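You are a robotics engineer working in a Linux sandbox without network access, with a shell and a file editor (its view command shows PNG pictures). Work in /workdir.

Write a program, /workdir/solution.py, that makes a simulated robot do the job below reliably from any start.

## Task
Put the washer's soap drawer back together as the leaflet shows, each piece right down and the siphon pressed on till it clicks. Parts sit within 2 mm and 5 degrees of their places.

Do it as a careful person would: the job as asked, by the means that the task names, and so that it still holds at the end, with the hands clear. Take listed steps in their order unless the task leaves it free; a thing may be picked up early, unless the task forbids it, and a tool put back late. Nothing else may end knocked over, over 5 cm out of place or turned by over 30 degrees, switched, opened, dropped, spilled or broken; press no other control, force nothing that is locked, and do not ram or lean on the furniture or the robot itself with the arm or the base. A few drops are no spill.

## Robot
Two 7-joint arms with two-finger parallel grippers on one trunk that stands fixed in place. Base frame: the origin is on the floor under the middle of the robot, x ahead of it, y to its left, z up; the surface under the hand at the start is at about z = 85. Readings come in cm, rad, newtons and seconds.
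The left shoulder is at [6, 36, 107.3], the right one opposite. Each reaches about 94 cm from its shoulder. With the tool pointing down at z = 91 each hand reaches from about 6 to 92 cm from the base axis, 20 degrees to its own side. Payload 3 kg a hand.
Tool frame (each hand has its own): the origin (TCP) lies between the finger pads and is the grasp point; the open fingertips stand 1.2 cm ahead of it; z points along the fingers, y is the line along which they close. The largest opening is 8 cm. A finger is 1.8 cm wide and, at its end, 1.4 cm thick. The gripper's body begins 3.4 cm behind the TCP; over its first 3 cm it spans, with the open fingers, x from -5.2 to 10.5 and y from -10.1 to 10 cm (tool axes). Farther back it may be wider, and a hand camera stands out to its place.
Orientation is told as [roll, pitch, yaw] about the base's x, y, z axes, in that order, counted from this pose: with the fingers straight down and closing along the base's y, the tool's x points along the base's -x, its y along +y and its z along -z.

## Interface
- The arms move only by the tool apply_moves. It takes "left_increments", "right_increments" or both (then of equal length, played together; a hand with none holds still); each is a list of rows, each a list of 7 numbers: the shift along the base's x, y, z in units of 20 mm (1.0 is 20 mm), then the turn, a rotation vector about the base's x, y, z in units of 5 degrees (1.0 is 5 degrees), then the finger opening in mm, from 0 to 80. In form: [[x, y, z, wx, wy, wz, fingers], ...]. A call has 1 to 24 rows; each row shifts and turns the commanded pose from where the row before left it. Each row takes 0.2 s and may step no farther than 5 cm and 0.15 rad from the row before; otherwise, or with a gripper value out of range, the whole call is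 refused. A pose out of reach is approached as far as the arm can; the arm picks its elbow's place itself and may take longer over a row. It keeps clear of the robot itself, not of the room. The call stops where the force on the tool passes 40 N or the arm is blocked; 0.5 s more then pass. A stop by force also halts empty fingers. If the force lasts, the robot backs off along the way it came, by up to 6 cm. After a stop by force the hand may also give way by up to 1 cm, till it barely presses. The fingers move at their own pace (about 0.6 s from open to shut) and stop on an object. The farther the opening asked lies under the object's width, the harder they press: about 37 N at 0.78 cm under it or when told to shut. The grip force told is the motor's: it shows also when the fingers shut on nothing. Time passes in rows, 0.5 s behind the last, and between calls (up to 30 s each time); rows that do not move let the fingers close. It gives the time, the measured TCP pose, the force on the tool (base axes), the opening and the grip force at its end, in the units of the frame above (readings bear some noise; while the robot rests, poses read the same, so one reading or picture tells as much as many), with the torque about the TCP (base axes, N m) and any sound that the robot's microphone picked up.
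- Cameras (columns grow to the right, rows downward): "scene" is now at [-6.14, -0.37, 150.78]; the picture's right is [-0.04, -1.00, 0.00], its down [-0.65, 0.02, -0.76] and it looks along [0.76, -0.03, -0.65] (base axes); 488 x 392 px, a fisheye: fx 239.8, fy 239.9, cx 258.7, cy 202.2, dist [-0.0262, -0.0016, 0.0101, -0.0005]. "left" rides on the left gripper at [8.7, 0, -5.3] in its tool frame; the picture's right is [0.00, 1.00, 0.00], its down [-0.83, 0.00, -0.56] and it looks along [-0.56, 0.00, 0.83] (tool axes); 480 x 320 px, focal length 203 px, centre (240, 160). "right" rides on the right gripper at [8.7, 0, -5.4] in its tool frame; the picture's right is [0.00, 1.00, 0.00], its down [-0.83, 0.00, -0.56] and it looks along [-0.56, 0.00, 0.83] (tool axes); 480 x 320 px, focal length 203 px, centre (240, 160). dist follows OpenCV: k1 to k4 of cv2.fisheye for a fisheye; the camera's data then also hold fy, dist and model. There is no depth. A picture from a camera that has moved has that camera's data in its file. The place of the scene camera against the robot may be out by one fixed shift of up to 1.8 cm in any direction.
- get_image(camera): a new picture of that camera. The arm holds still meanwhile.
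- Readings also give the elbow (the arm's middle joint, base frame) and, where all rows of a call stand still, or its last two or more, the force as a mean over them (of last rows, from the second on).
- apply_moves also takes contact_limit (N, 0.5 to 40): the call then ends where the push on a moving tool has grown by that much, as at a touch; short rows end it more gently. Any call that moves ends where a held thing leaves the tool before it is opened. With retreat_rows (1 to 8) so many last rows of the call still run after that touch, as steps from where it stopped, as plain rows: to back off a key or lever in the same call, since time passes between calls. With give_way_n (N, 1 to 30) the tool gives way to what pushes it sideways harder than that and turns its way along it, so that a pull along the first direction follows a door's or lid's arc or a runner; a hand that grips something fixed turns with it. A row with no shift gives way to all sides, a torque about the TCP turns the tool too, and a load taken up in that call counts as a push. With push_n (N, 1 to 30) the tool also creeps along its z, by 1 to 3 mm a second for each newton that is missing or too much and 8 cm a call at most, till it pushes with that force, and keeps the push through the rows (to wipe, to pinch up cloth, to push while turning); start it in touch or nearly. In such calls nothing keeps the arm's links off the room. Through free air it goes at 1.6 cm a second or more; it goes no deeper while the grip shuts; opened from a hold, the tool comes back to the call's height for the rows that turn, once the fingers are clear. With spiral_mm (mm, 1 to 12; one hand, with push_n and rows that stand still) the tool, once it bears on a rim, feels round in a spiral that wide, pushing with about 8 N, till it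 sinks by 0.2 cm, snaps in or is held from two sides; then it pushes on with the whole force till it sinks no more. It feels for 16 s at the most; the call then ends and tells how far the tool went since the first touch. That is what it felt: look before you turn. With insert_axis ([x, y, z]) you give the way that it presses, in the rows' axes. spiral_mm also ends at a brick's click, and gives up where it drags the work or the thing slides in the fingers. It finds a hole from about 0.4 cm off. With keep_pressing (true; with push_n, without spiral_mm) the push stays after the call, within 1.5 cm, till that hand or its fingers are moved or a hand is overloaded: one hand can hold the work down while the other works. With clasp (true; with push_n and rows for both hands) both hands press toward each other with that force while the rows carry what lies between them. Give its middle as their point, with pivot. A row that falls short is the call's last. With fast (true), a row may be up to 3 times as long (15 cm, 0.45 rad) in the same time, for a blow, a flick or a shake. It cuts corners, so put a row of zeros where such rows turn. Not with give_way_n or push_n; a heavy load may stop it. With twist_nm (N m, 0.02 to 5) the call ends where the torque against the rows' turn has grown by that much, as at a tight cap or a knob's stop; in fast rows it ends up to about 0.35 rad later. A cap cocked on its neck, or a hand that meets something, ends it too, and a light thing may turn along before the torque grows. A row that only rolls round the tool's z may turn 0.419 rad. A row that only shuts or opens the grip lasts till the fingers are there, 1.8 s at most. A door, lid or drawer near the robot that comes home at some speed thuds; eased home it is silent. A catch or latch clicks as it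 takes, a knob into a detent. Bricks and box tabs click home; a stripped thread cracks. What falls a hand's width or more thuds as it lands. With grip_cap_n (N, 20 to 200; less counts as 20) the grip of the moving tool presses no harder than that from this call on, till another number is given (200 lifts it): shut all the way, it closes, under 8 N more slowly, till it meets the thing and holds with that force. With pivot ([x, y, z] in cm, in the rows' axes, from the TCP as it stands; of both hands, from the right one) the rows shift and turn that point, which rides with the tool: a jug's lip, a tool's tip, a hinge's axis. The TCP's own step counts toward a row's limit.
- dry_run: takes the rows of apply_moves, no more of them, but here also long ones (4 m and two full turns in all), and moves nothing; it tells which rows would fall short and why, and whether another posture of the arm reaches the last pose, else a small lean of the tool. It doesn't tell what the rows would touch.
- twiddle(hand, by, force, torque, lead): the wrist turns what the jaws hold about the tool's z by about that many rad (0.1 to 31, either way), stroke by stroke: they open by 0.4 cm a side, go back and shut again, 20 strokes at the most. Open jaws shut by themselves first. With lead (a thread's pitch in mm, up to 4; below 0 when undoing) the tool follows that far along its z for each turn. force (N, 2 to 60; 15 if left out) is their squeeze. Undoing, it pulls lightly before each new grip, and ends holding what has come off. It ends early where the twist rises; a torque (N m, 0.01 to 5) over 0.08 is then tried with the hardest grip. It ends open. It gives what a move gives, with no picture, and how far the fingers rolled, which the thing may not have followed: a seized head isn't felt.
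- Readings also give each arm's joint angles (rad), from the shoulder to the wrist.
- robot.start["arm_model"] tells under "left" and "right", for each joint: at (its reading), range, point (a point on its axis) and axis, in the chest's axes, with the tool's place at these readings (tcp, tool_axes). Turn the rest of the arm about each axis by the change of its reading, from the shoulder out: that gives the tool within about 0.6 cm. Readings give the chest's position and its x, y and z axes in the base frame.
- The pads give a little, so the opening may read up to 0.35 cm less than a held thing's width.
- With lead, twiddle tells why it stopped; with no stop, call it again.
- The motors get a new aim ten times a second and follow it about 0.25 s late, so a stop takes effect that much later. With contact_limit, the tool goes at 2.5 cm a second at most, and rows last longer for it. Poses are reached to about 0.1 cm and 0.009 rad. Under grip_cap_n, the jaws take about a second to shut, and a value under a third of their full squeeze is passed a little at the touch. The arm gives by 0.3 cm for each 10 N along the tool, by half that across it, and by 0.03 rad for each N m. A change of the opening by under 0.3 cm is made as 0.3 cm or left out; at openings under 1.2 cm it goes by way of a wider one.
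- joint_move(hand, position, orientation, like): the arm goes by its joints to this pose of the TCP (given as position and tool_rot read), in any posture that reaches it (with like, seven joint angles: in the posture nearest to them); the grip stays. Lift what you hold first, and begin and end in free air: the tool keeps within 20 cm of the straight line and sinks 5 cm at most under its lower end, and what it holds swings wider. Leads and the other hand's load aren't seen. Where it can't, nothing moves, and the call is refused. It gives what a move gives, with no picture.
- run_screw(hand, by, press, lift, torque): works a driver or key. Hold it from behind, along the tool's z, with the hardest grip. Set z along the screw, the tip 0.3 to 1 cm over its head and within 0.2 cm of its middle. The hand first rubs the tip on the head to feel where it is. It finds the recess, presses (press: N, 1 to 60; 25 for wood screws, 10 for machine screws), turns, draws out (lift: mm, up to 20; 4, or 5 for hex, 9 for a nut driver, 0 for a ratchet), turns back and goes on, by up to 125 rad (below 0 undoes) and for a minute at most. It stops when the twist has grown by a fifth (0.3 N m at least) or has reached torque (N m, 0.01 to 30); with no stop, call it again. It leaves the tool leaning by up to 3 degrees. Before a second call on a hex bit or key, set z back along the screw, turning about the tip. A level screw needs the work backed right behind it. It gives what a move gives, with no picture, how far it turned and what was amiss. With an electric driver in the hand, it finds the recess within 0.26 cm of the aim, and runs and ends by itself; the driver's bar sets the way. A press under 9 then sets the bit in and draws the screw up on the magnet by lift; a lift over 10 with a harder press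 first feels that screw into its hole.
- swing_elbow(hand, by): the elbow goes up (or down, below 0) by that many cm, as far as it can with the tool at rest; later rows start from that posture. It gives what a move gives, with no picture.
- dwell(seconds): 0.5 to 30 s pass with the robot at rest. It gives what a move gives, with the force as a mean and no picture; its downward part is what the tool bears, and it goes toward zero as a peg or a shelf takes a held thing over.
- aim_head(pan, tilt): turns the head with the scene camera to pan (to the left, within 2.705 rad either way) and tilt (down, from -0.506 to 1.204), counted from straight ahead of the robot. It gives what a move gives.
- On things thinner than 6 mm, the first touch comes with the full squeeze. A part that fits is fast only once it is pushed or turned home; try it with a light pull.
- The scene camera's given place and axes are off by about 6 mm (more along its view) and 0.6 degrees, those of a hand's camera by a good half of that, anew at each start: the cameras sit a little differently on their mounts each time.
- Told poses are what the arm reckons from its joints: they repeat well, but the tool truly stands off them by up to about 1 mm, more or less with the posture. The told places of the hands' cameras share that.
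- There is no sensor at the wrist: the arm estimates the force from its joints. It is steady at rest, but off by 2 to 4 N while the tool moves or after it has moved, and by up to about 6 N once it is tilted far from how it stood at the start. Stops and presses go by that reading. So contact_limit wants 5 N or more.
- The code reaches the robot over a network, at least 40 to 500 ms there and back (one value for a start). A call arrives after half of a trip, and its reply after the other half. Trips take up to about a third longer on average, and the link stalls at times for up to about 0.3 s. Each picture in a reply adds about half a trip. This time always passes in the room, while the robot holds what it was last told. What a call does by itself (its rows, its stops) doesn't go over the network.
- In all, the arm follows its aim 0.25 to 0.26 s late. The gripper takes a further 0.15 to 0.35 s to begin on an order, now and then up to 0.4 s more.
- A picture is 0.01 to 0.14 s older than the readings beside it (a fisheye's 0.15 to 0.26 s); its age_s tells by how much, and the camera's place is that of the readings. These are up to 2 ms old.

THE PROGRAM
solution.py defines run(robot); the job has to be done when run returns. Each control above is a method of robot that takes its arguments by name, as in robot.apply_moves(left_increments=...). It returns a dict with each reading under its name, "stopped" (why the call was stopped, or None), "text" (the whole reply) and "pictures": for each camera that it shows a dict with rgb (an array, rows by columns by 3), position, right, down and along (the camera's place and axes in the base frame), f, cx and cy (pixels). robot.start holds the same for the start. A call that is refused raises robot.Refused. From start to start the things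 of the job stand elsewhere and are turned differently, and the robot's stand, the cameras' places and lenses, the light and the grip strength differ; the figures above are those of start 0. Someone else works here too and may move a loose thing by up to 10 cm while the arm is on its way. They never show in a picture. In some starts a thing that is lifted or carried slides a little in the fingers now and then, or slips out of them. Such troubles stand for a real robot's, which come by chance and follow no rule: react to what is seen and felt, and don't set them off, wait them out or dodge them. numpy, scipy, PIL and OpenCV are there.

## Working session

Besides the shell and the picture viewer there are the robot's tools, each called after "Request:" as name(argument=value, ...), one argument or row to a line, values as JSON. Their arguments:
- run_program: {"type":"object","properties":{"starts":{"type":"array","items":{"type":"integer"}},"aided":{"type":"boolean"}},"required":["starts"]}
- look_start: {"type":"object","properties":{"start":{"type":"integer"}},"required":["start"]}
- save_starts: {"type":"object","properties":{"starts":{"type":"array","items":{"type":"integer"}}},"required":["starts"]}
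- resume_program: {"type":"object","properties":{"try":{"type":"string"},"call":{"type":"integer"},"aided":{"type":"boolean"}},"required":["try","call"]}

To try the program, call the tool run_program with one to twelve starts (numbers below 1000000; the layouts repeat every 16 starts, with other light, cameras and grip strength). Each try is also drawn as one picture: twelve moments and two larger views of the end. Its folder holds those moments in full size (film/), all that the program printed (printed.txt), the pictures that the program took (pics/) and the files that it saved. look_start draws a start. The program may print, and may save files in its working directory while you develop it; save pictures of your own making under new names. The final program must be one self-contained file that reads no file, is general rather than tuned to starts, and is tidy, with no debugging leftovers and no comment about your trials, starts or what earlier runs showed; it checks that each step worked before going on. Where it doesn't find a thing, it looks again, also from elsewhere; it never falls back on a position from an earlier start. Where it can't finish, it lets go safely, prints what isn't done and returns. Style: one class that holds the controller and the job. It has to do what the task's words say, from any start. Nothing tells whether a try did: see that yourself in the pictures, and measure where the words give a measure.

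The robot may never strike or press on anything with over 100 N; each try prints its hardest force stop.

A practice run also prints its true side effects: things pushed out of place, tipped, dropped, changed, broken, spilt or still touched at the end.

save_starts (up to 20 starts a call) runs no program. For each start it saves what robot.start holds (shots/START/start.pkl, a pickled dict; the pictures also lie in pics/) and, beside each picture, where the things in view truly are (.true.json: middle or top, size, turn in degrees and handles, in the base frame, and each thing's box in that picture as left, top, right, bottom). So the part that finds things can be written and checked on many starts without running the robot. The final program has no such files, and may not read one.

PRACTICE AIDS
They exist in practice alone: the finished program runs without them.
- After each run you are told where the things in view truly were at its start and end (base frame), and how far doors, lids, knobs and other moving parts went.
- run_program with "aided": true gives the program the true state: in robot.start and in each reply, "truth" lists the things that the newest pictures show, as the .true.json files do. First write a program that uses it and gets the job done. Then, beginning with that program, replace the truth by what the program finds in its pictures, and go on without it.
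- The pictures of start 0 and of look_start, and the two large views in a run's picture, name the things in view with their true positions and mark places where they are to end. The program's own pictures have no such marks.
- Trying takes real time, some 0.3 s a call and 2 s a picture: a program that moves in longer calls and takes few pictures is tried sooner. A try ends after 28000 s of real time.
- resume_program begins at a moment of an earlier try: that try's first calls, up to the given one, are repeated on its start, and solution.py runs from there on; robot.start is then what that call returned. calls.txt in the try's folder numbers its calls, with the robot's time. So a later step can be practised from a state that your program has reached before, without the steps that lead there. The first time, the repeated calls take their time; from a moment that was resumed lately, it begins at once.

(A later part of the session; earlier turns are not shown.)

```bash
cd /workdir && cmp solution.py cand_045.py && wc -l src/*.py solution.py && cat build.sh && cat src/d_job.py
```

```text
   426 src/a_geo.py
   343 src/b_see.py
   286 src/c_move.py
   713 src/d_job.py
   175 src/dev.py
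  1768 solution.py
  3711 total
#!/bin/bash
# ./build.sh [dev]  -> solution.py
cd /workdir
cat src/a_geo.py src/b_see.py src/c_move.py src/d_job.py > solution.py
cp solution.py clean.py
if [ "$1" = dev ]; then cat src/dev.py >> solution.py; echo "CHAOS, STAGE = ${2:-0}, ${3:-0}" >> solution.py; fi
python3 -c "import ast;ast.parse(open('solution.py').read())" && wc -l solution.py

    # ------------------------------------------------------------------------ finding things

    def middle(self, name):
        return carry(self.places[name], MODELS[name].middle)

    def note(self, name, pose):
        """Keeps a thing's pose. What sits in the drawer goes with it."""
        if name == "shell" and self.done:
            moved = pose @ inverse(self.places[name])
            self.places.update({piece: moved @ self.places[piece] for piece in self.done})
        if name == "siphon" and abs(pose[2, 2]) < 0.9:
            pose = pose @ turn(z=heading(-pose[2, :2]))
        self.places[name] = pose

    def find_mat(self, view):
        """Finds the kit board's mat roughly, in one picture; returns whether it is there."""
        rough = self.candidates("mat", [view], (65, 0), (42, 60), [TABLE_HEIGHT + BOARD_HEIGHT], range(-24, 25, 4), 2)
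        if "mat" in self.places:
            rough += [self.places["mat"] @ shift(x, y) for x, y in product((-2, 0, 2), repeat=2)]
        pose, agreement = self.best_fit("mat", rough, [view], (2, 2, 0.01, 1e-4, 1e-4, 0.1))
        if agreement > GLIMPSED:
            self.places["mat"] = pose
        return agreement > GLIMPSED

    def find_board(self):
        """Draws the hands back, and finds the kit board with the scene camera and then with a hand's."""
        for hand, side in SIDES.items():
            x, y, z = self.aim[hand][:3, 3]
            self.move(hand, shift(min(x, 44), y, max(z, 110)) @ DOWN)
            self.move(hand, shift(40, 38 * side, max(z, 110)) @ DOWN)
        for pan, tilt in ((0, 0.72), (0.3, 0.6), (-0.3, 0.6), (0, 0.95)):
            self.robot.aim_head(pan=pan, tilt=tilt)
            self.state = self.robot.dwell(seconds=0.5)
            for hand, side in reversed(SIDES.items()) if self.find_mat(self.take_view("scene")) else ():
                for view in self.look_round(hand, carry(self.places["mat"], (-1, 13 * side, 2)), 1, (32, 36), room=7):
                    self.balance_colours([view])
                    if self.find_mat(view):
                        return
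        raise RuntimeError("the kit board is not in sight")

    def find_shell(self, views):
        """Finds the drawer's shell anywhere on or by the kit board."""
        mat = self.places["mat"]
        yaws = heading(mat[:3, 0]) + np.arange(-40, 41, 5)
        rough = self.candidates("shell", views, mat[:2, 3], (24, 30), [mat[2, 3]], yaws, 3) if views else []
        pose, agreement = self.best_fit("shell", rough, views, (1.5, 1.5, 0.5, 0.003, 0.003, 0.1))
        if agreement < 0.15:
            raise RuntimeError("the drawer's shell is not in sight")
        self.note("shell", pose)

    def follow_shell(self, views, guesses=()):
        """Fits the shell anew, since it slides easily, together with other things; returns their poses."""
        flat = levelled(self.places["shell"], self.places["mat"][2, 3])
        shell, *poses = self.refine([self.guess("shell", flat, (0.3, 0.3, 0.07, 0.002, 0.002, 0.03)), *guesses],
                                    views, (7, 4, 3, 2), view_play=0.08)
        if self.agreement("shell", shell, views) < FOUND:
            self.follow_board(views[-1].camera)
            raise RuntimeError("the drawer's shell was not where it had been")
        self.note("shell", shell)
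        return poses

    def follow_board(self, hand):
        """Finds the shell anew, and the kit board, which may have been dragged along with it."""
        views = self.look_round(hand, self.middle("shell"), 4, (28, 34))
        mat, before = self.places["mat"], self.places["shell"]
        self.find_shell(views)
        dragged = levelled(self.places["shell"] @ inverse(before) @ mat, mat[2, 3])
        pose, agreement = self.best_fit("mat", [mat, dragged], views, (0.5, 0.5, 0.01, 1e-4, 1e-4, 0.02))
        if agreement > FOUND and self.mismatch("mat", pose, mat) > AMISS:
            self.places["mat"] = pose

    def spot(self, name, views, middle, extent, likely=()):
        """The best pose for a piece round a point, or among likely poses, and its agreement."""
        floors, own_middle = self.places["mat"][2, 3] - np.array([0, BOARD_HEIGHT]), MODELS[name].middle
        play = 0.7, 0.7, 0.4, 0.1, 0.1, 0.15
        rough = self.candidates(name, views, middle[:2], extent, floors, range(0, 360, 15), 2)
        rough += [half_turned(pose, own_middle) for pose in rough]
        pose, agreement = self.best_fit(name, [*likely, *rough], views, play, outline_wanted=60)
        if agreement < GLIMPSED:
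            return pose, agreement
        near = [pose @ shift(*way * 0.7 * axis) for way, axis in product((1, -1), (X, Y, Z))]
        return self.best_fit(name, [pose, *near, *self.flipped(name, pose)], views, play, outline_wanted=60)

    def survey(self, distances):
        """Finds all things, and learns how the cameras sit on the hands."""
        self.places, self.site, views = {}, None, []
        self.find_board()
        for hand, side in SIDES.items():
            seen = self.look_round(hand, carry(self.places["mat"], (-1, 13 * side, 2)), 3, distances + 6, room=3.5)
            seen += self.look_round(hand, carry(self.places["mat"], (0, 0, 3)), 3, distances, room=3.5)
            if len(seen) < 3:
                raise RuntimeError(f"the {hand} hand has no place to look from")
            self.balance_colours(seen)
            views += seen
        self.places["mat"], = self.refine([self.guess("mat", self.places["mat"], (1, 1, 0.5, 0.001, 0.001, 0.02))],
                                          views, (10, 6))
        self.find_shell(views)
        self.calibrate(views)
        if min(self.agreement(name, pose, views) for name, pose in self.places.items()) < GLIMPSED:
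            raise RuntimeError("the pictures do not agree with one another")
        for name in ("front", "mat", "gate", "divider", "cover", "siphon"):
            mat = self.places["mat"]
            if name == "mat":  # once more, since the front may have passed for one of its ends
                pose, agreement = self.best_fit(name, [mat @ shift(y=y) for y in range(-12, 13)], views,
                                                (0.1, 0.5, 0.01, 1e-4, 1e-4, 0.003), reaches=(6, 3))
            elif hasattr(MODELS[name], "holder"):
                pose, agreement = self.best_fit(name, [mat @ MODELS[name].holder], views,
                                                (0.3, 0.1, 0.05, 0.02, 0.005, 0.02), reaches=(4, 3, 2))
            else:
                pose, agreement = self.spot(name, views, mat[:3, 3], (26, 44))
            if agreement > FOUND:
                self.note(name, pose)
        self.calibrate(views)
        self.site, self.stand = self.places["mat"], self.places["shell"]
        self.direct = {name for name in self.places if hasattr(MODELS[name], "holder")}

    def calibrate(self, views):
        """Fits all things and the cameras' mounts together."""
        guesses = [self.guess(name, levelled(pose, pose[2, 3]), (0.5, 0.5, 0.5, 0.001, 0.001, 0.03))
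                   if name in ("mat", "shell") else self.guess(name, pose, (0.3, 0.3, 0.2, 0.05, 0.05, 0.05))
                   for name, pose in self.places.items()]
        for guess, pose in zip(guesses, self.refine(guesses, views, (7, 5, 3, 2), view_play=0.05, calibrate=True)):
            self.note(guess.name, pose)

    def search(self, name):
        """Looks for a piece where it was last, and then all over the workplace. The longer it
        takes, the poorer a likeness will do."""
        mat, thing = self.places["mat"], MODELS[name]
        areas = [carry(mat, (x, y, 1)) for x, y in ((0, -22), (0, 22), (0, 0), (-20, -15), (-20, 15), (-5, -40))]
        if name in self.last_seen:
            last = np.r_[min(self.last_seen[name][0], mat[0, 3] + 8), self.last_seen[name][1], mat[2, 3] + 1]
            areas = [last] + sorted(areas, key=lambda area: np.linalg.norm(area - last))
        likely = [self.seat(name)] + ([mat @ thing.holder] if hasattr(thing, "holder") else [])
        best = None, 0.0
        for looks, (distances, area) in enumerate(product(((26, 32), (19, 23)), areas)):
            hand = "left" if area[1] > mat[1, 3] else "right"
            views = self.look_round(hand, area, 4, distances)
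            if self.missed("shell", views):
                self.follow_board(hand)
            if len(views) > 1:
                found = self.spot(name, views, area, (20, 20), likely + self.tumbled(name, views, area))
                best = max(best, found, key=lambda entry: entry[1])
            if best[1] > max(SURE - 0.04 * looks, FOUND):
                return self.note(name, best[0])
        raise LookupError(f"the {name} is not to be found")

    def missed(self, name, views):
        """Whether the views should show a thing well, and do not."""
        pose = self.places[name]
        return (sum(len(self.outline(view, name, pose)[0]) for view in views) > 25
                and self.best_fit(name, [pose], views, (0.15, 0.15, 0.1, 0.01, 0.01, 0.02))[1] < GLIMPSED)

    # ------------------------------------------------------------------------ planning

    def seat(self, name):
        return self.places["shell"] @ MODELS[name].seat

    def stance(self, hand, name, pose, grasp, obstacles, plays=(0.8, 0.45)):
        """What it costs to have the hand on a piece that rests at pose, and the opening to use.

        plays: the room to leave between each finger and the piece, in the order of choice."""
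        best, tool = (np.inf, None), pose @ grasp.pose
        reserve = 0.3 * self.reserve if self.load(hand) else self.reserve
        if tool[2, 2] > -0.6 or self.strain(hand, tool, reserve) == np.inf:
            return best
        hover = backed_off(tool, HOVER)
        load = name and Record(name=name, grasp=grasp)
        above = [hover, self.lifted(hover, grasp.width), self.lifted(tool, grasp.width, load)]
        strain = max(self.strain(hand, other, reserve) for other in [tool] + above)
        if strain == np.inf:
            return best
        strain += 2 * ramp(SIDES[hand] * (self.places["mat"] - tool)[1, 3], 5, 25)
        overhead = joined([hand_boxes(other, max(grasp.width + 1.6, LOOKING_GAP)) for other in above]
                          + [self.forearm(hand, other) for other in (tool, above[-1])])
        room_overhead = clearance(overhead, obstacles) - 0.6
        for price, play in enumerate(plays):
            opening = float(np.clip(grasp.width + 2 * play, NEARLY_SHUT, WIDE_OPEN))
            if clearance(hand_boxes(tool, opening), self.ground()) > (-0.3 if grasp.on_ground else 0.02):
                hands = joined(hand_boxes(backed_off(tool, back), opening) for back in (0, 1.5, 3.5))
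                room = min(clearance(hands, obstacles), room_overhead)
                if room > 0.15 * reserve:
                    best = min(best, (strain + price + 2 * ramp(room, 1.0, 0.1), opening))
            if best[0] < strain + 1:
                break
        return best

    def seating(self, hand, name, grasp, without=()):
        """The cheapest way to bring a piece home with this grasp: the cost, the arrival and the opening."""
        best = np.inf, None, None
        if grasp.final:
            obstacles, seat = self.obstacles([name, *without]), self.seat(name)
            arrivals = [turn()] if name in self.direct else MODELS[name].arrivals
            for arrival in sorted(arrivals, key=lambda a: self.strain(hand, seat @ a @ grasp.pose))[:6]:
                cost, opening = self.stance(hand, name, seat @ arrival, grasp, obstacles, plays=(0.6, 0.25))
                cost += 250 * (1 - arrival[2, 2])
                if cost < best[0] and self.winding(hand, seat @ arrival @ grasp.pose) < FITTING_WINDING:
                    best = cost, arrival, opening
        return best

    def meeting(self, name, grasps):
        """Where the hands best hold a piece together with these grasps: the cost and its pose."""
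        left, right = grasps["left"].pose, grasps["right"].pose
        across = left[:3, 2] - right[:3, 2]
        apart = clearance(*(gripping(grasp.pose, grasp.width) for grasp in grasps.values()))
        if np.linalg.norm(across) < 0.5 or apart < 0.4:
            return np.inf, None
        down = left[:3, 2] + right[:3, 2]
        down = unit(down) if np.linalg.norm(down) > 0.1 else left[:3, 0]
        own = axes(-unit(across), unit(np.cross(across, np.cross(-down, across))), (left + right)[:3, 3] / 2)
        x, y, z = self.places["mat"][:3, 3]
        spot = (max(x - 20, 50), np.clip(0, y - 10, y + 10)) if x > 63 else (54, y - 22)
        best, others = (np.inf, None), joined([self.obstacles([name]), self.ground()])
        for rise, yaw, roll in product((4, 7, 11, 17), (0, -25, 25), (0, -40, 40, -90, 90, 180)):
            pose = shift(*spot, z + rise) @ turn(z=yaw) @ turn(y=roll) @ inverse(own)
            cost = abs(yaw) / 50 + (rise - 4) / 4 + sum(self.strain(hand, pose @ grasps[hand].pose) for hand in SIDES)
            if cost < best[0] and all(clearance(self.body(pose @ grasp.pose, WIDE_OPEN, Record(name=name, grasp=grasp)),
                                                others) > 2 for grasp in grasps.values()):
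                best = cost, pose
        return best

    def endings(self, name, without=()):
        """For each hand, the grasps that bring a piece home, each with its cost, cheapest first."""
        endings = {hand: [(grasp.cost + self.seating(hand, name, grasp, without)[0], grasp)
                          for grasp in MODELS[name].grasps] for hand in SIDES}
        return {hand: sorted((entry for entry in entries if entry[0] < np.inf), key=lambda entry: entry[0])
                for hand, entries in endings.items()}

    def handing(self, hand, name, grasp, endings):
        """The cheapest way home by way of the other hand: the cost, its grasp and where they meet."""
        best = np.inf, None, None
        for ending, second in endings[OTHER[hand]]:
            ending += HANDOVER_COST + FAILURE_COST * self.failed[OTHER[hand], id(second)]
            if ending < best[0]:
                cost, pose = self.meeting(name, {hand: grasp, OTHER[hand]: second})
                if ending + cost < best[0]:
                    best = ending + cost, second, pose
        return best

    def takings(self, name, pose, without=()):
        """The ways to take a piece up from a pose, cheapest first."""
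        obstacles, ways = self.obstacles([name, *without]), []
        for hand, grasp in product(SIDES, MODELS[name].grasps):
< truncated lines 259-453 >
...ver the drawer")
        hand, grip, opening = ways[0].hand, ways[0].grasp.pose, ways[0].opening
        self.failed[hand, id(ways[0].grasp)] += 1
        self.park(OTHER[hand])
        self.set_fingers(hand, opening)
        self.go(hand, backed_off(self.places["shell"] @ grip, HOVER))
        if not self.feel(hand, self.places["shell"] @ grip):
            self.set_fingers(hand, 0.0)
            self.feel(hand, shift(x=-0.6 * self.failed["shell"], z=0.1) @ self.stand @ grip, step=0.3, limit=12)
            self.set_fingers(hand, opening)
        self.move(hand, backed_off(self.aim[hand], HOVER), step=1.0)
        self.follow_board(hand)

    def let_go(self, opening):
        """Opens the fingers round the piece and draws the hand off upward."""
        hand, self.held = self.held.hand, None
        self.set_fingers(hand, opening)
        self.move(hand, backed_off(self.aim[hand], 3.5), step=1.0)

    def lay_aside(self, endings=None):
        """Lays the held piece on the table; given its endings, so that it can be taken home from there."""
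        name, hand, grasp = self.held.name, self.held.hand, self.held.grasp
        self.park(OTHER[hand])
        places = self.resting_places(hand, name, grasp)
        for place, opening in chain((entry for entry in places if endings and self.route(name, entry[0], endings)),
                                    places):
            if self.travel(hand, shift(z=2.0) @ place @ grasp.pose):
                self.feel(hand, shift(z=-1.0) @ place @ grasp.pose, step=0.25, limit=6)
                self.let_go(opening)
                self.lose(name)
                self.reserve = 1.0
                return
        raise RuntimeError(f"there is no place to lay the {name} down")

    def measure_hold(self, views, with_shell):
        """Finds how the piece sits between the fingers, and where the shell is, in the same views.

        If it has slid far, the moves that were planned for it are no longer safe."""
        name, grasp, tool = self.held.name, self.held.grasp, self.tool(self.held.hand)
        frame, rock, swing = tool, *[0.008 if grasp.width < 2 else 0.04] * 2
        if name == "front":  # its rounded rim lets it rock, but only about its length
            frame, rock, swing = axes(tool[:3, 1], unit(np.cross(self.places[name][:3, 0], tool[:3, 1])),
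                                      tool[:3, 3]), 0.1, 0.003
        firm, loose = (0.15, 0.08, 0.15, rock, 0.006, swing), (0.5, 0.08, 0.5, rock, 0.12, swing)
        pose, agreement = self.best_fit(name, [tool @ inverse(grasp.pose)], views, firm, frame)
        slides = product((0, -0.6, 0.6), (0, 0.9), (0, -12, 12, -30, 30)) if agreement < SURE else [(0, 0, 0)]
        slid, better = self.best_fit(name, [tool @ shift(x, 0, z) @ turn(y=lean) @ inverse(grasp.pose)
                                            for x, z, lean in slides], views, loose, frame)
        pose, agreement, play = (slid, better, loose) if better > agreement + 0.06 else (pose, agreement, firm)
        if agreement < FOUND:
            raise RuntimeError(f"the {name} is not to be made out between the fingers")
        self.places[name] = pose
        if with_shell:
            pose, = self.follow_shell(views, [self.guess(name, pose, play, frame)])
        change = inverse(tool) @ pose @ grasp.pose
        self.places[name], grasp.pose = pose, inverse(pose) @ tool
        if np.linalg.norm(change[:3, 3]) > 1.5 or np.linalg.norm(rotation_vector(change)) > np.radians(10):
            raise RuntimeError(f"the {name} has slid in the fingers")

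    def watch(self, name, hand):
        """A picture of a piece at this hand, taken by the other hand from the side."""
        closing = self.tool(hand)[:3, 1]
        points = carry(self.places[name], MODELS[name].points[::5])
        self.set_fingers(OTHER[hand], WIDE_OPEN)
        view = self.look(OTHER[hand], points, (19, 23, 28, 34),
                         lambda direction, distance: 20 * (0.4 + abs(direction @ closing)) / distance, room=2.5)
        return view or self.take_view(OTHER[hand])

    def hand_over(self, second, meeting):
        """Passes the held piece to the other hand, which takes it with the second grasp."""
        name, giver = self.held.name, self.held.hand
        taker = OTHER[giver]
        opening = min(second.width + 1.8, WIDE_OPEN)
        self.failed[taker, id(second)] += 1
        self.park(taker)
        self.go(giver, meeting @ self.held.grasp.pose)
        self.set_fingers(taker, max(opening, LOOKING_GAP))
        self.go(taker, self.places[name] @ second.pose @ shift(z=-HOVER))
        self.measure_hold([self.take_view(taker), self.take_view(giver)], with_shell=False)
        goal = self.places[name] @ second.pose
        if clearance(gripping(goal, second.width), gripping(self.tool(giver), self.held.grasp.width)) < 0.2:
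            self.failed[taker, id(second)] -= 1
            raise RuntimeError(f"the {name} has slid, and the hands would meet")
        self.set_fingers(taker, opening)
        self.move(taker, goal @ shift(z=1 - HOVER))
        blocked = self.feel(taker, goal, step=0.5)
        given, self.held = self.held, None  # the shutting fingers may pluck the piece from the giver
        taken = None if blocked else self.shut_on(taker, name, second)
        leaver, width = (giver, given.grasp.width) if taken else (taker, second.width)
        self.held = taken or given
        self.set_fingers(leaver, min(width + 1.6, WIDE_OPEN))
        self.move(leaver, self.aim[leaver] @ shift(z=-HOVER), step=1.5)
        if not taken:
            raise RuntimeError(f"the {taker} hand missed the {name}")
        self.failed[taker, id(second)] -= 1
        self.park(giver)

    def press(self, hand):
        """Presses the held piece down, a little harder each time, till it clicks or bears the full push."""
        for _ in range(12):
            self.clicked |= self.state[f"{hand}_force"][2] > FULL_PUSH
            if not self.clicked:
                self.feel(hand, shift(z=-0.2) @ self.aim[hand], step=0.1, limit=15)
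        return self.clicked

    def lower(self, hand, home, slack):
        """Lowers the hand to its pose at the seat. Where the piece catches, it taps round about that
        place till the piece goes in. Returns whether it is down."""
        for nudge in NUDGES:
            goal = shift(*self.places["shell"][:3, :2] @ nudge) @ home
            self.move(hand, shift(z=(self.aim[hand] - home)[2, 3]) @ goal, step=1.0)
            met = (self.feel(hand, shift(z=0.9) @ goal, step=0.3)
                   or self.feel(hand, shift(z=-0.6) @ goal, step=0.15, limit=10))
            if (self.tool(hand) - home)[2, 3] < slack:
                return True
            if not met:  # the arm itself is at a stop
                break
            self.move(hand, shift(z=0.6) @ self.aim[hand], step=1.0)
        return False

    def insert(self, arrival, opening):
        """Lines the held piece up over its seat by both cameras, and brings it home."""
        name, hand, thing = self.held.name, self.held.hand, MODELS[self.held.name]

        def over_seat(height):
            return self.seat(name) @ shift(z=height) @ arrival @ self.held.grasp.pose

        self.park(OTHER[hand])
        self.go(hand, over_seat(thing.entry + thing.leeway))
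        for look in range(4):
            side = self.take_view(OTHER[hand]) if look else self.watch(name, hand)
            self.measure_hold([self.take_view(hand), side], with_shell=True)
            change = inverse(self.tool(hand)) @ over_seat(thing.entry + (0.8 if look else 2.0))
            self.move(hand, over_seat(thing.entry + 0.8), step=1.0)
            if np.linalg.norm(change[:3, 3]) < 0.3 and np.linalg.norm(rotation_vector(change)) < 0.04:
                break
        self.park(OTHER[hand])
        if name == "siphon":
            home = self.lower(hand, over_seat(0), slack=0.7) and self.press(hand) or self.clicked
        else:
            home = self.lower(hand, over_seat(0), slack=0.35)
        if not home:
            self.move(hand, over_seat(thing.entry + thing.leeway), step=1.0)
            raise RuntimeError(f"the {name} has not gone home")
        if name == "cover":  # it is drawn toward its fin and its lower edge, so that the far edges fall in
            draw = self.places["shell"][:3, :2] @ (0.2 * unit(arrival[:2, 2]) + (0, 0.15)) + 0.05 * Z
            self.move(hand, shift(*draw) @ self.aim[hand], step=0.1)
        self.places[name] = self.seat(name)
        self.let_go(opening)

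    # ------------------------------------------------------------------------ the job

    def inspect(self, name):
        """Looks the drawer over, to see that this piece and the earlier ones sit in their places."""
        hand = min(SIDES, key=lambda hand: np.linalg.norm(self.tool(hand)[:3, 3] - self.middle("shell")))
        views = (self.look_round(hand, self.middle("shell"), 3, (22, 26))
                 or self.look_round(OTHER[hand], self.middle("shell"), 3, (22, 26, 32)))
        if not views:
            raise RuntimeError("there is no place to look at the drawer from")
        self.follow_shell(views)
        self.done.append(name)
        self.places.update({piece: self.seat(piece) for piece in self.done})
        for piece in [piece for piece in self.done if piece != "siphon"]:  # that one has told by its click
            seat = self.seat(piece)
            agreement = self.best_fit(piece, [seat], views, (0.1, 0.1, 0.1, 0.01, 0.01, 0.01), reaches=(4, 3, 2))[1]
            perches = [seat @ shift(z=0.3) @ turn(x, y) for x, y in ((0, 0), (4, 0), (-4, 0), (0, 7), (0, -7))]
            if piece == name and agreement < SURE + 0.1:
                perches += self.flipped(piece, seat)
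            pose, better = self.best_fit(piece, perches, views, (0.3, 0.3, 0.3, 0.08, 0.08, 0.05), reaches=(6, 4, 3, 2))
            if better > max(agreement + 0.12, FOUND) and self.mismatch(piece, pose, seat) > AMISS:
                self.places[piece] = pose
            elif self.missed(piece, views):
                self.lose(piece)
            else:
                continue
            self.done.remove(piece)
            raise RuntimeError(f"the {piece} does not sit in its place")
        self.reserve = 1.0
        self.failed.clear()

    def carry_on(self, name):
        """Does the next step with the piece in the hand."""
        hand, grasp = self.held.hand, self.held.grasp
        if self.held.name != name or self.held.mishaps >= MISHAPS_PER_HOLD:
            return self.lay_aside()
        cost, arrival, opening = self.seating(hand, name, grasp)
        if cost < np.inf:
            return self.insert(arrival, opening)
        endings = self.endings(name)
        cost, second, meeting = self.handing(hand, name, grasp, endings)
        return self.hand_over(second, meeting) if cost < np.inf else self.lay_aside(endings)

    def advance(self, name):
        """Does the next step on a piece's way home."""
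        for hand in SIDES:
            laden = bool(self.load(hand))
            limit = WOUND_SHOULDER[laden and not self.held.mishaps]
            if abs(self.state[f"{hand}_joint angles"][0]) > limit and self.failed[hand, "untwist", laden] < 2:
                return self.untwist(hand)
        if self.held:
            return self.carry_on(name)
        for piece in ORDER:
            if piece not in self.places:
                return self.search(piece)
        if self.clicked if name == "siphon" else self.mismatch(name, self.places[name], self.seat(name)) < AMISS:
            return self.inspect(name)
        if self.misses.count(name) >= MISSES_PER_PLACE and (way := self.sliding(name)):
            return self.slide(way)
        endings = self.endings(name)
        way = self.route(name, self.places[name], endings)
        return self.pick(way) if way else self.make_room(name, endings)

    def make_room(self, name, endings):
        """Takes up or slides a piece that is in the way, or the piece itself, or at last one near it."""
        loose = [piece for piece in reversed(ORDER) if piece not in (name, *self.done)]
        if not any(self.endings(name, without=loose).values()):
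            return self.draw_back()
        blocking = [piece for piece in loose
                    if self.route(name, self.places[name], self.endings(name, [piece]), without=[piece])]
        itself, cramped = ([name], name) if any(endings.values()) else ([], "shell")
        near = [piece for piece in loose if np.linalg.norm(self.middle(piece) - self.middle(cramped)) < 16]
        for to_take, to_slide in ((blocking + itself, itself + blocking), (near, near)):
            for piece in to_take:
                if ways := self.takings(piece, self.places[piece]):
                    return self.pick(ways[0])
            for piece in to_slide:
                if way := self.sliding(piece):
                    return self.slide(way)
        self.reserve /= 3
        self.lose(name)
        raise (RuntimeError if self.reserve > 0.1 else LookupError)(f"there is no way to take the {name}")

    def attempt(self, step, *arguments):
        """Does a step; returns whether it went well, and tells the trouble if not."""
        try:
            step(*arguments)
            return True
        except (RuntimeError, self.robot.Refused) as trouble:
            print(f"Setback: {trouble}.")
            if self.held:
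                self.held.mishaps += 1
            return False

    def assemble(self):
        steps = dict.fromkeys(ORDER, 0)
        while name := next((piece for piece in ORDER if piece not in self.done), None):
            steps[name] += 1
            if steps[name] > STEPS_PER_PIECE:
                raise LookupError(f"no way was found to fit the {name}")
            self.attempt(self.advance, name)

    def set_down(self):
        """Lowers the held piece till something bears it, and lets go."""
        hand = self.held.hand
        self.feel(hand, shift(z=TABLE_HEIGHT - self.aim[hand][2, 3]) @ self.aim[hand], limit=6)
        self.let_go(min(self.held.grasp.width + 1.2, WIDE_OPEN))

    def run(self):
        """Does the job, and in any case ends with empty hands, clear of the work."""
        try:
            if not any(self.attempt(self.survey, np.array([23, 28]) + farther) for farther in (0, 4, -3)):
                raise LookupError("the drawer is not to be found")
            self.assemble()
        except LookupError as trouble:
            print(f"Giving up: {trouble}.")
        for release in (self.lay_aside, self.set_down):
            if self.held:
                self.attempt(release)
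        for hand in SIDES if self.places else ():
            self.attempt(self.park, hand)
        missing = [name for name in ORDER if name not in self.done]
        print(f"Not done: {', '.join(missing)}." if missing else "The drawer is back together.")


def run(robot):
    DrawerJob(robot).run()
```

```bash
cd /workdir && sed -n 256,458p src/d_job.py
```

```text
        for way in self.takings(name, pose, without):
            if way.cost < best[0]:
                hold = way.grasp.becomes or way.grasp
                onward = min([cost - hold.cost for cost, grasp in endings[way.hand] if grasp is hold], default=np.inf)
                if min(onward, best[0] - way.cost) > HANDOVER_COST + 2 and name not in self.direct:
                    onward = min(onward, self.handing(way.hand, name, hold, endings)[0])
                if way.cost + onward < best[0]:
                    best = way.cost + onward, way
        return best[1]

    @staticmethod
    def touch(points, slide, pressed, yaw, lean, roll, opening, aside, place):
        """A pose that sets a fingertip to a piece's points to slide it: behind it, at a place between its
        foot and its top, or else pressed on it, at a place along it. bite: how well it catches."""
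        ahead, across, middle = unit(slide), unit(np.cross(Z, slide)), points.mean(0)
        foot, top = points[:, 2].min(), points[:, 2].max()
        tool = turn(z=yaw) @ turn(x=roll) @ turn(y=lean) @ DOWN
        tip = carry(tool @ shift(y=opening / 2), FINGERTIP)
        spot = middle + 0.3 * aside * np.ptp(points @ across) * across
        lane = points[np.argsort(abs((points - spot) @ across))[:len(points) // 4]]
        rear, length = ((lane - spot) @ ahead).min(), np.ptp(lane @ ahead)
        if pressed:
            level, bite = top, 0.2
            spot = spot + (rear + (0.25 + 0.5 * place) * length) * ahead
        else:
            level = foot + (0.05 if place < 0.25 else 1.6 * place)
            bite = lane[:, 2].max() - level - tip[(tip @ ahead).argmax(), 2] + tip[:, 2].min()
            spot = spot + (rear - np.ptp(tip @ ahead) / 2 - 0.5) * ahead
        return Record(pose=shift(*(spot - tip.mean(0))[:2], level - tip[:, 2].min()) @ tool, width=float(opening),
                      on_ground=level < foot + 0.1, pressed=pressed, rise=top - level + 0.5, bite=bite,
                      cost=4 * pressed + abs(aside) + ramp(bite, 0.8, 0.15) + abs(lean) / 45)

    def pushing(self, name, slide, cost):
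        """The best touch to slide a piece by so much, with its hand, or None. The hand comes down
        where the slide ends, and reaches back over the piece."""
        pose, obstacles, ground = self.places[name], self.obstacles([name]), self.ground()
        own = placed(pose, MODELS[name].boxes)
        points = carry(shift(z=-np.clip(clearance(own, ground), -0.4, 0.4)) @ pose, MODELS[name].points)
        rolls = name == "siphon" and np.linalg.norm(np.cross(slide, pose[:3, 2])) < 3.1

        def way(numbers, pressed):
            touch = self.touch(points, slide, pressed, *numbers)
            start = hand_boxes(touch.pose, touch.width)
            swept = joined(placed(shift(*share * slide + rise * Z), start)
                           for share, rise in product((0, 0.33, 0.67, 1), (0, touch.rise)))
            room = clearance(swept, obstacles)
            lacks = [0.3 - room, -clearance(swept, ground), 0.17 - touch.bite,
                     0 if pressed else 0.3 - clearance(start, own)]
            if max(lacks) > 0:
                return Record(cost=UNFIT + 10 + np.maximum(lacks, 0).sum())
            strain, hand = min((self.stance(hand, None, shift(*slide), touch, obstacles, plays=(0,))[0]
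                                + self.strain(hand, shift(z=touch.rise) @ touch.pose), hand) for hand in SIDES)
            return Record(cost=min(cost + strain + touch.cost + 2 * ramp(room, 1.5, 0.3), UNFIT + 20),
                          name=name, hand=hand, touch=touch, slide=slide)

        bounds = (-200, 200), (-45, 45), (-15, 0), (NEARLY_SHUT, WIDE_OPEN), (-1, 1), (0, 1)
        for pressed in (False, True) if rolls or np.ptp(points[:, 2]) < 0.6 else (False,):
            found = differential_evolution(lambda numbers: way(numbers, pressed).cost, bounds, seed=0, tol=0,
                                           strategy="randtobest1bin", popsize=12, maxiter=25, polish=False)
            if found.fun < UNFIT:
                return way(found.x, pressed)
        return None

    def sliding(self, name):
        """A way to slide a piece to where it can be taken, or else has more room; or None. It may
        brush along things, which turn it into line."""
        pose, boxes, obstacles, slides = self.places[name], MODELS[name].boxes, self.obstacles([name]), []
        barriers = joined([obstacles, placed(shift(z=-0.5), self.ground())])
        start = clearance(placed(pose, boxes), obstacles)
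        for angle, length in product(range(0, 360, 30), (3, 5.5)):
            slide, across = carry(turn(z=angle), [length * X, Y])
            for yaw, aside in product(sorted(range(-48, 49, 12), key=abs), (0, -0.5, 0.5)):
                lined_up = shift(*aside * across) @ turn_about(self.middle(name), z=yaw) @ pose
                on_the_way = [placed(shift(*step) @ lined_up, boxes) for step in (*spread(0 * slide, slide)[0], slide)]
                if clearance(joined(on_the_way), barriers) > min(start - 0.1, 0.1):
                    gain = min(clearance(on_the_way[-1], obstacles), 8) - start - 0.2 * slide[0]
                    gain += 8 * bool(self.takings(name, shift(*slide) @ lined_up))
                    cost = abs(yaw) / 12 + abs(aside) + FAILURE_COST * self.failed[(name, *slide)] - gain
                    slides += [(slide, cost)] * int(gain > 0)
                    break
        ways = (self.pushing(name, *entry) for entry in sorted(slides, key=lambda entry: entry[1]))
        return min(islice(filter(None, ways), 3), key=lambda way: way.cost, default=None)

    def resting_places(self, hand, name, grasp):
        """Where the held piece can be laid on the free table, each with the opening to let it go."""
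        thing, mat, pose = MODELS[name], self.places["mat"], DOWN @ inverse(grasp.pose)
        rest = max((rest for rest, _ in thing.rests), key=lambda rest: rest[2, :3] @ pose[2, :3])
        settled = twist([0, 0, 0, *Rotation.align_vectors([Z], [pose[:3, :3] @ rest[2, :3]])[0].as_rotvec()]) @ pose
        obstacles, places = self.obstacles([name]), []
        for lying, y, yaw in product((settled, pose), (22, 8, -8), sorted(range(-180, 180, 30), key=abs)):
            foot = [*carry(lying, thing.middle)[:2], carry(lying, thing.corners)[:, 2].min()]
            place = mat @ shift(-20, y * SIDES[hand], -BOARD_HEIGHT) @ turn(z=yaw) @ shift(*np.negative(foot)) @ lying
            if clearance(placed(place, thing.boxes), obstacles) > 4 and (lying is settled or not places):
                cost, opening = self.stance(hand, name, shift(z=0.3) @ place, grasp, obstacles)
                if cost < np.inf:
                    places.append((place, opening))
        return places

    # ------------------------------------------------------------------------ handling

    def shut_on(self, hand, name, grasp):
        """Shuts the fingers; returns the hold if their gap shows that they have the piece as intended.

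        The jaws centre the piece, but leave it as it lay between them."""
        off = inverse(self.places[name] @ grasp.pose) @ self.tool(hand)
        room_to_swing, grasp = shift(z=0.4 * bool(grasp.becomes)), grasp.becomes or grasp
        made = grasp.pose @ twist((off[0, 3], 0, off[2, 3], 0, rotation_vector(off)[1], 0))
        self.set_fingers(hand, 0.0)
        self.play(hand, [room_to_swing @ self.aim[hand]] * 3)
        if not -min(0.45, 0.6 * grasp.width) < self.gap(hand) - grasp.width < min(0.3, 0.4 * grasp.width):
            return None
        return Record(name=name, hand=hand, grasp=Record(**{**vars(grasp), "pose": made}), mishaps=0)

    def check_scene(self, name, view):
        """Finds a piece exactly, from over it, and makes sure that nothing near it has been moved."""
        pose, agreement = self.best_fit(name, [self.places[name]], [view], (0.2, 0.2, 0.04, 0.01, 0.01, 0.03),
                                        reaches=(6, 4, 3, 2))
        moved = [other for other in ORDER if other not in (name, *self.done) and self.doubted.count(other) < 2
                 and np.linalg.norm(self.middle(other) - self.middle(name)) < 22 and self.missed(other, [view])]
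        self.doubted += moved
        if agreement < FOUND:
            moved.append(name)
        for piece in moved:
            self.lose(piece)
        if moved:
            raise RuntimeError(f"not where it was: {', '.join(moved)}")
        self.places[name] = pose

    def pick(self, way):
        """Takes a piece up, after a last look from over it."""
        name, hand, grasp = way.name, way.hand, way.grasp
        self.failed.update([hand, (hand, id(grasp))])
        self.park(OTHER[hand])
        self.set_fingers(hand, max(way.opening, LOOKING_GAP))
        self.go(hand, backed_off(self.places[name] @ grasp.pose, HOVER))
        self.check_scene(name, self.take_view(hand))
        goal = self.places[name] @ grasp.pose
        self.set_fingers(hand, way.opening)
        self.move(hand, backed_off(goal, HOVER - 1))
        if not self.feel(hand, backed_off(goal, 1.5), step=0.5):
            self.feel(hand, backed_off(goal, -0.3 * grasp.on_ground), step=0.3)
        if np.linalg.norm((self.tool(hand) - goal)[:3, 3]) < 0.5:
            if grasp.on_ground:  # fingertips that bear on the table would jam
                self.move(hand, shift(z=0.03) @ self.tool(hand))
            self.held = self.shut_on(hand, name, grasp)
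        if not self.held:
            self.set_fingers(hand, way.opening)
            self.move(hand, backed_off(self.aim[hand], HOVER))
            self.lose(name)
            self.misses.append(name)
            raise RuntimeError(f"the fingers missed the {name}")
        self.failed.subtract([hand, (hand, id(grasp))])
        self.misses.clear()
        self.move(hand, shift(z=2.0) @ self.aim[hand], step=1.0)

    def slide(self, way):
        """Pushes or drags a piece a short way over the table. Where it ends has to be seen anew."""
        name, hand, touch, along = way.name, way.hand, way.touch, shift(*way.slide)
        over = shift(z=touch.rise) @ touch.pose
        self.failed[(name, *way.slide)] += 1
        self.misses.clear()
        self.park(OTHER[hand])
        self.set_fingers(hand, touch.width)
        self.go(hand, along @ shift(z=HOVER) @ touch.pose)
        if not any(self.feel(hand, pose, step=0.5) for pose in (along @ over, over)):
            met = self.feel(hand, shift(z=-0.3 * (touch.on_ground or touch.pressed)) @ touch.pose, step=0.25, limit=6)
            if touch.on_ground:
                self.move(hand, shift(z=0.05) @ self.tool(hand) if met else touch.pose)
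            if (self.tool(hand) - touch.pose)[2, 3] < 0.4:
                guard = {"push_n": 7} if touch.pressed else {"contact_limit": 7}
                self.play(hand, self.between(hand, self.aim[hand], along @ self.aim[hand], 0.4), **guard)
        self.places[name], self.reserve = along @ self.places[name], 1.0
        self.lose(name)
        self.move(hand, shift(*-0.2 * unit(way.slide)[:2], touch.rise) @ self.aim[hand], step=1.0)
        self.move(hand, along @ over, step=1.5)
        self.follow_board(hand)

    def draw_back(self):
        """Drags the shell back by a wall, when it has been shoved to where a hand has no room over it."""
        self.failed["shell"] += 1
        ways = self.takings("shell", self.places["shell"])
        if not ways or self.failed["shell"] > 3:
            raise LookupError("there is no room for a hand over the drawer")
        hand, grip, opening = ways[0].hand, ways[0].grasp.pose, ways[0].opening
        self.failed[hand, id(ways[0].grasp)] += 1
        self.park(OTHER[hand])
        self.set_fingers(hand, opening)
        self.go(hand, backed_off(self.places["shell"] @ grip, HOVER))
        if not self.feel(hand, self.places["shell"] @ grip):
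            self.set_fingers(hand, 0.0)
            self.feel(hand, shift(x=-0.6 * self.failed["shell"], z=0.1) @ self.stand @ grip, step=0.3, limit=12)
            self.set_fingers(hand, opening)
        self.move(hand, backed_off(self.aim[hand], HOVER), step=1.0)
        self.follow_board(hand)

    def let_go(self, opening):
        """Opens the fingers round the piece and draws the hand off upward."""
        hand, self.held = self.held.hand, None
        self.set_fingers(hand, opening)
        self.move(hand, backed_off(self.aim[hand], 3.5), step=1.0)

    def lay_aside(self, endings=None):
        """Lays the held piece on the table; given its endings, so that it can be taken home from there."""
```

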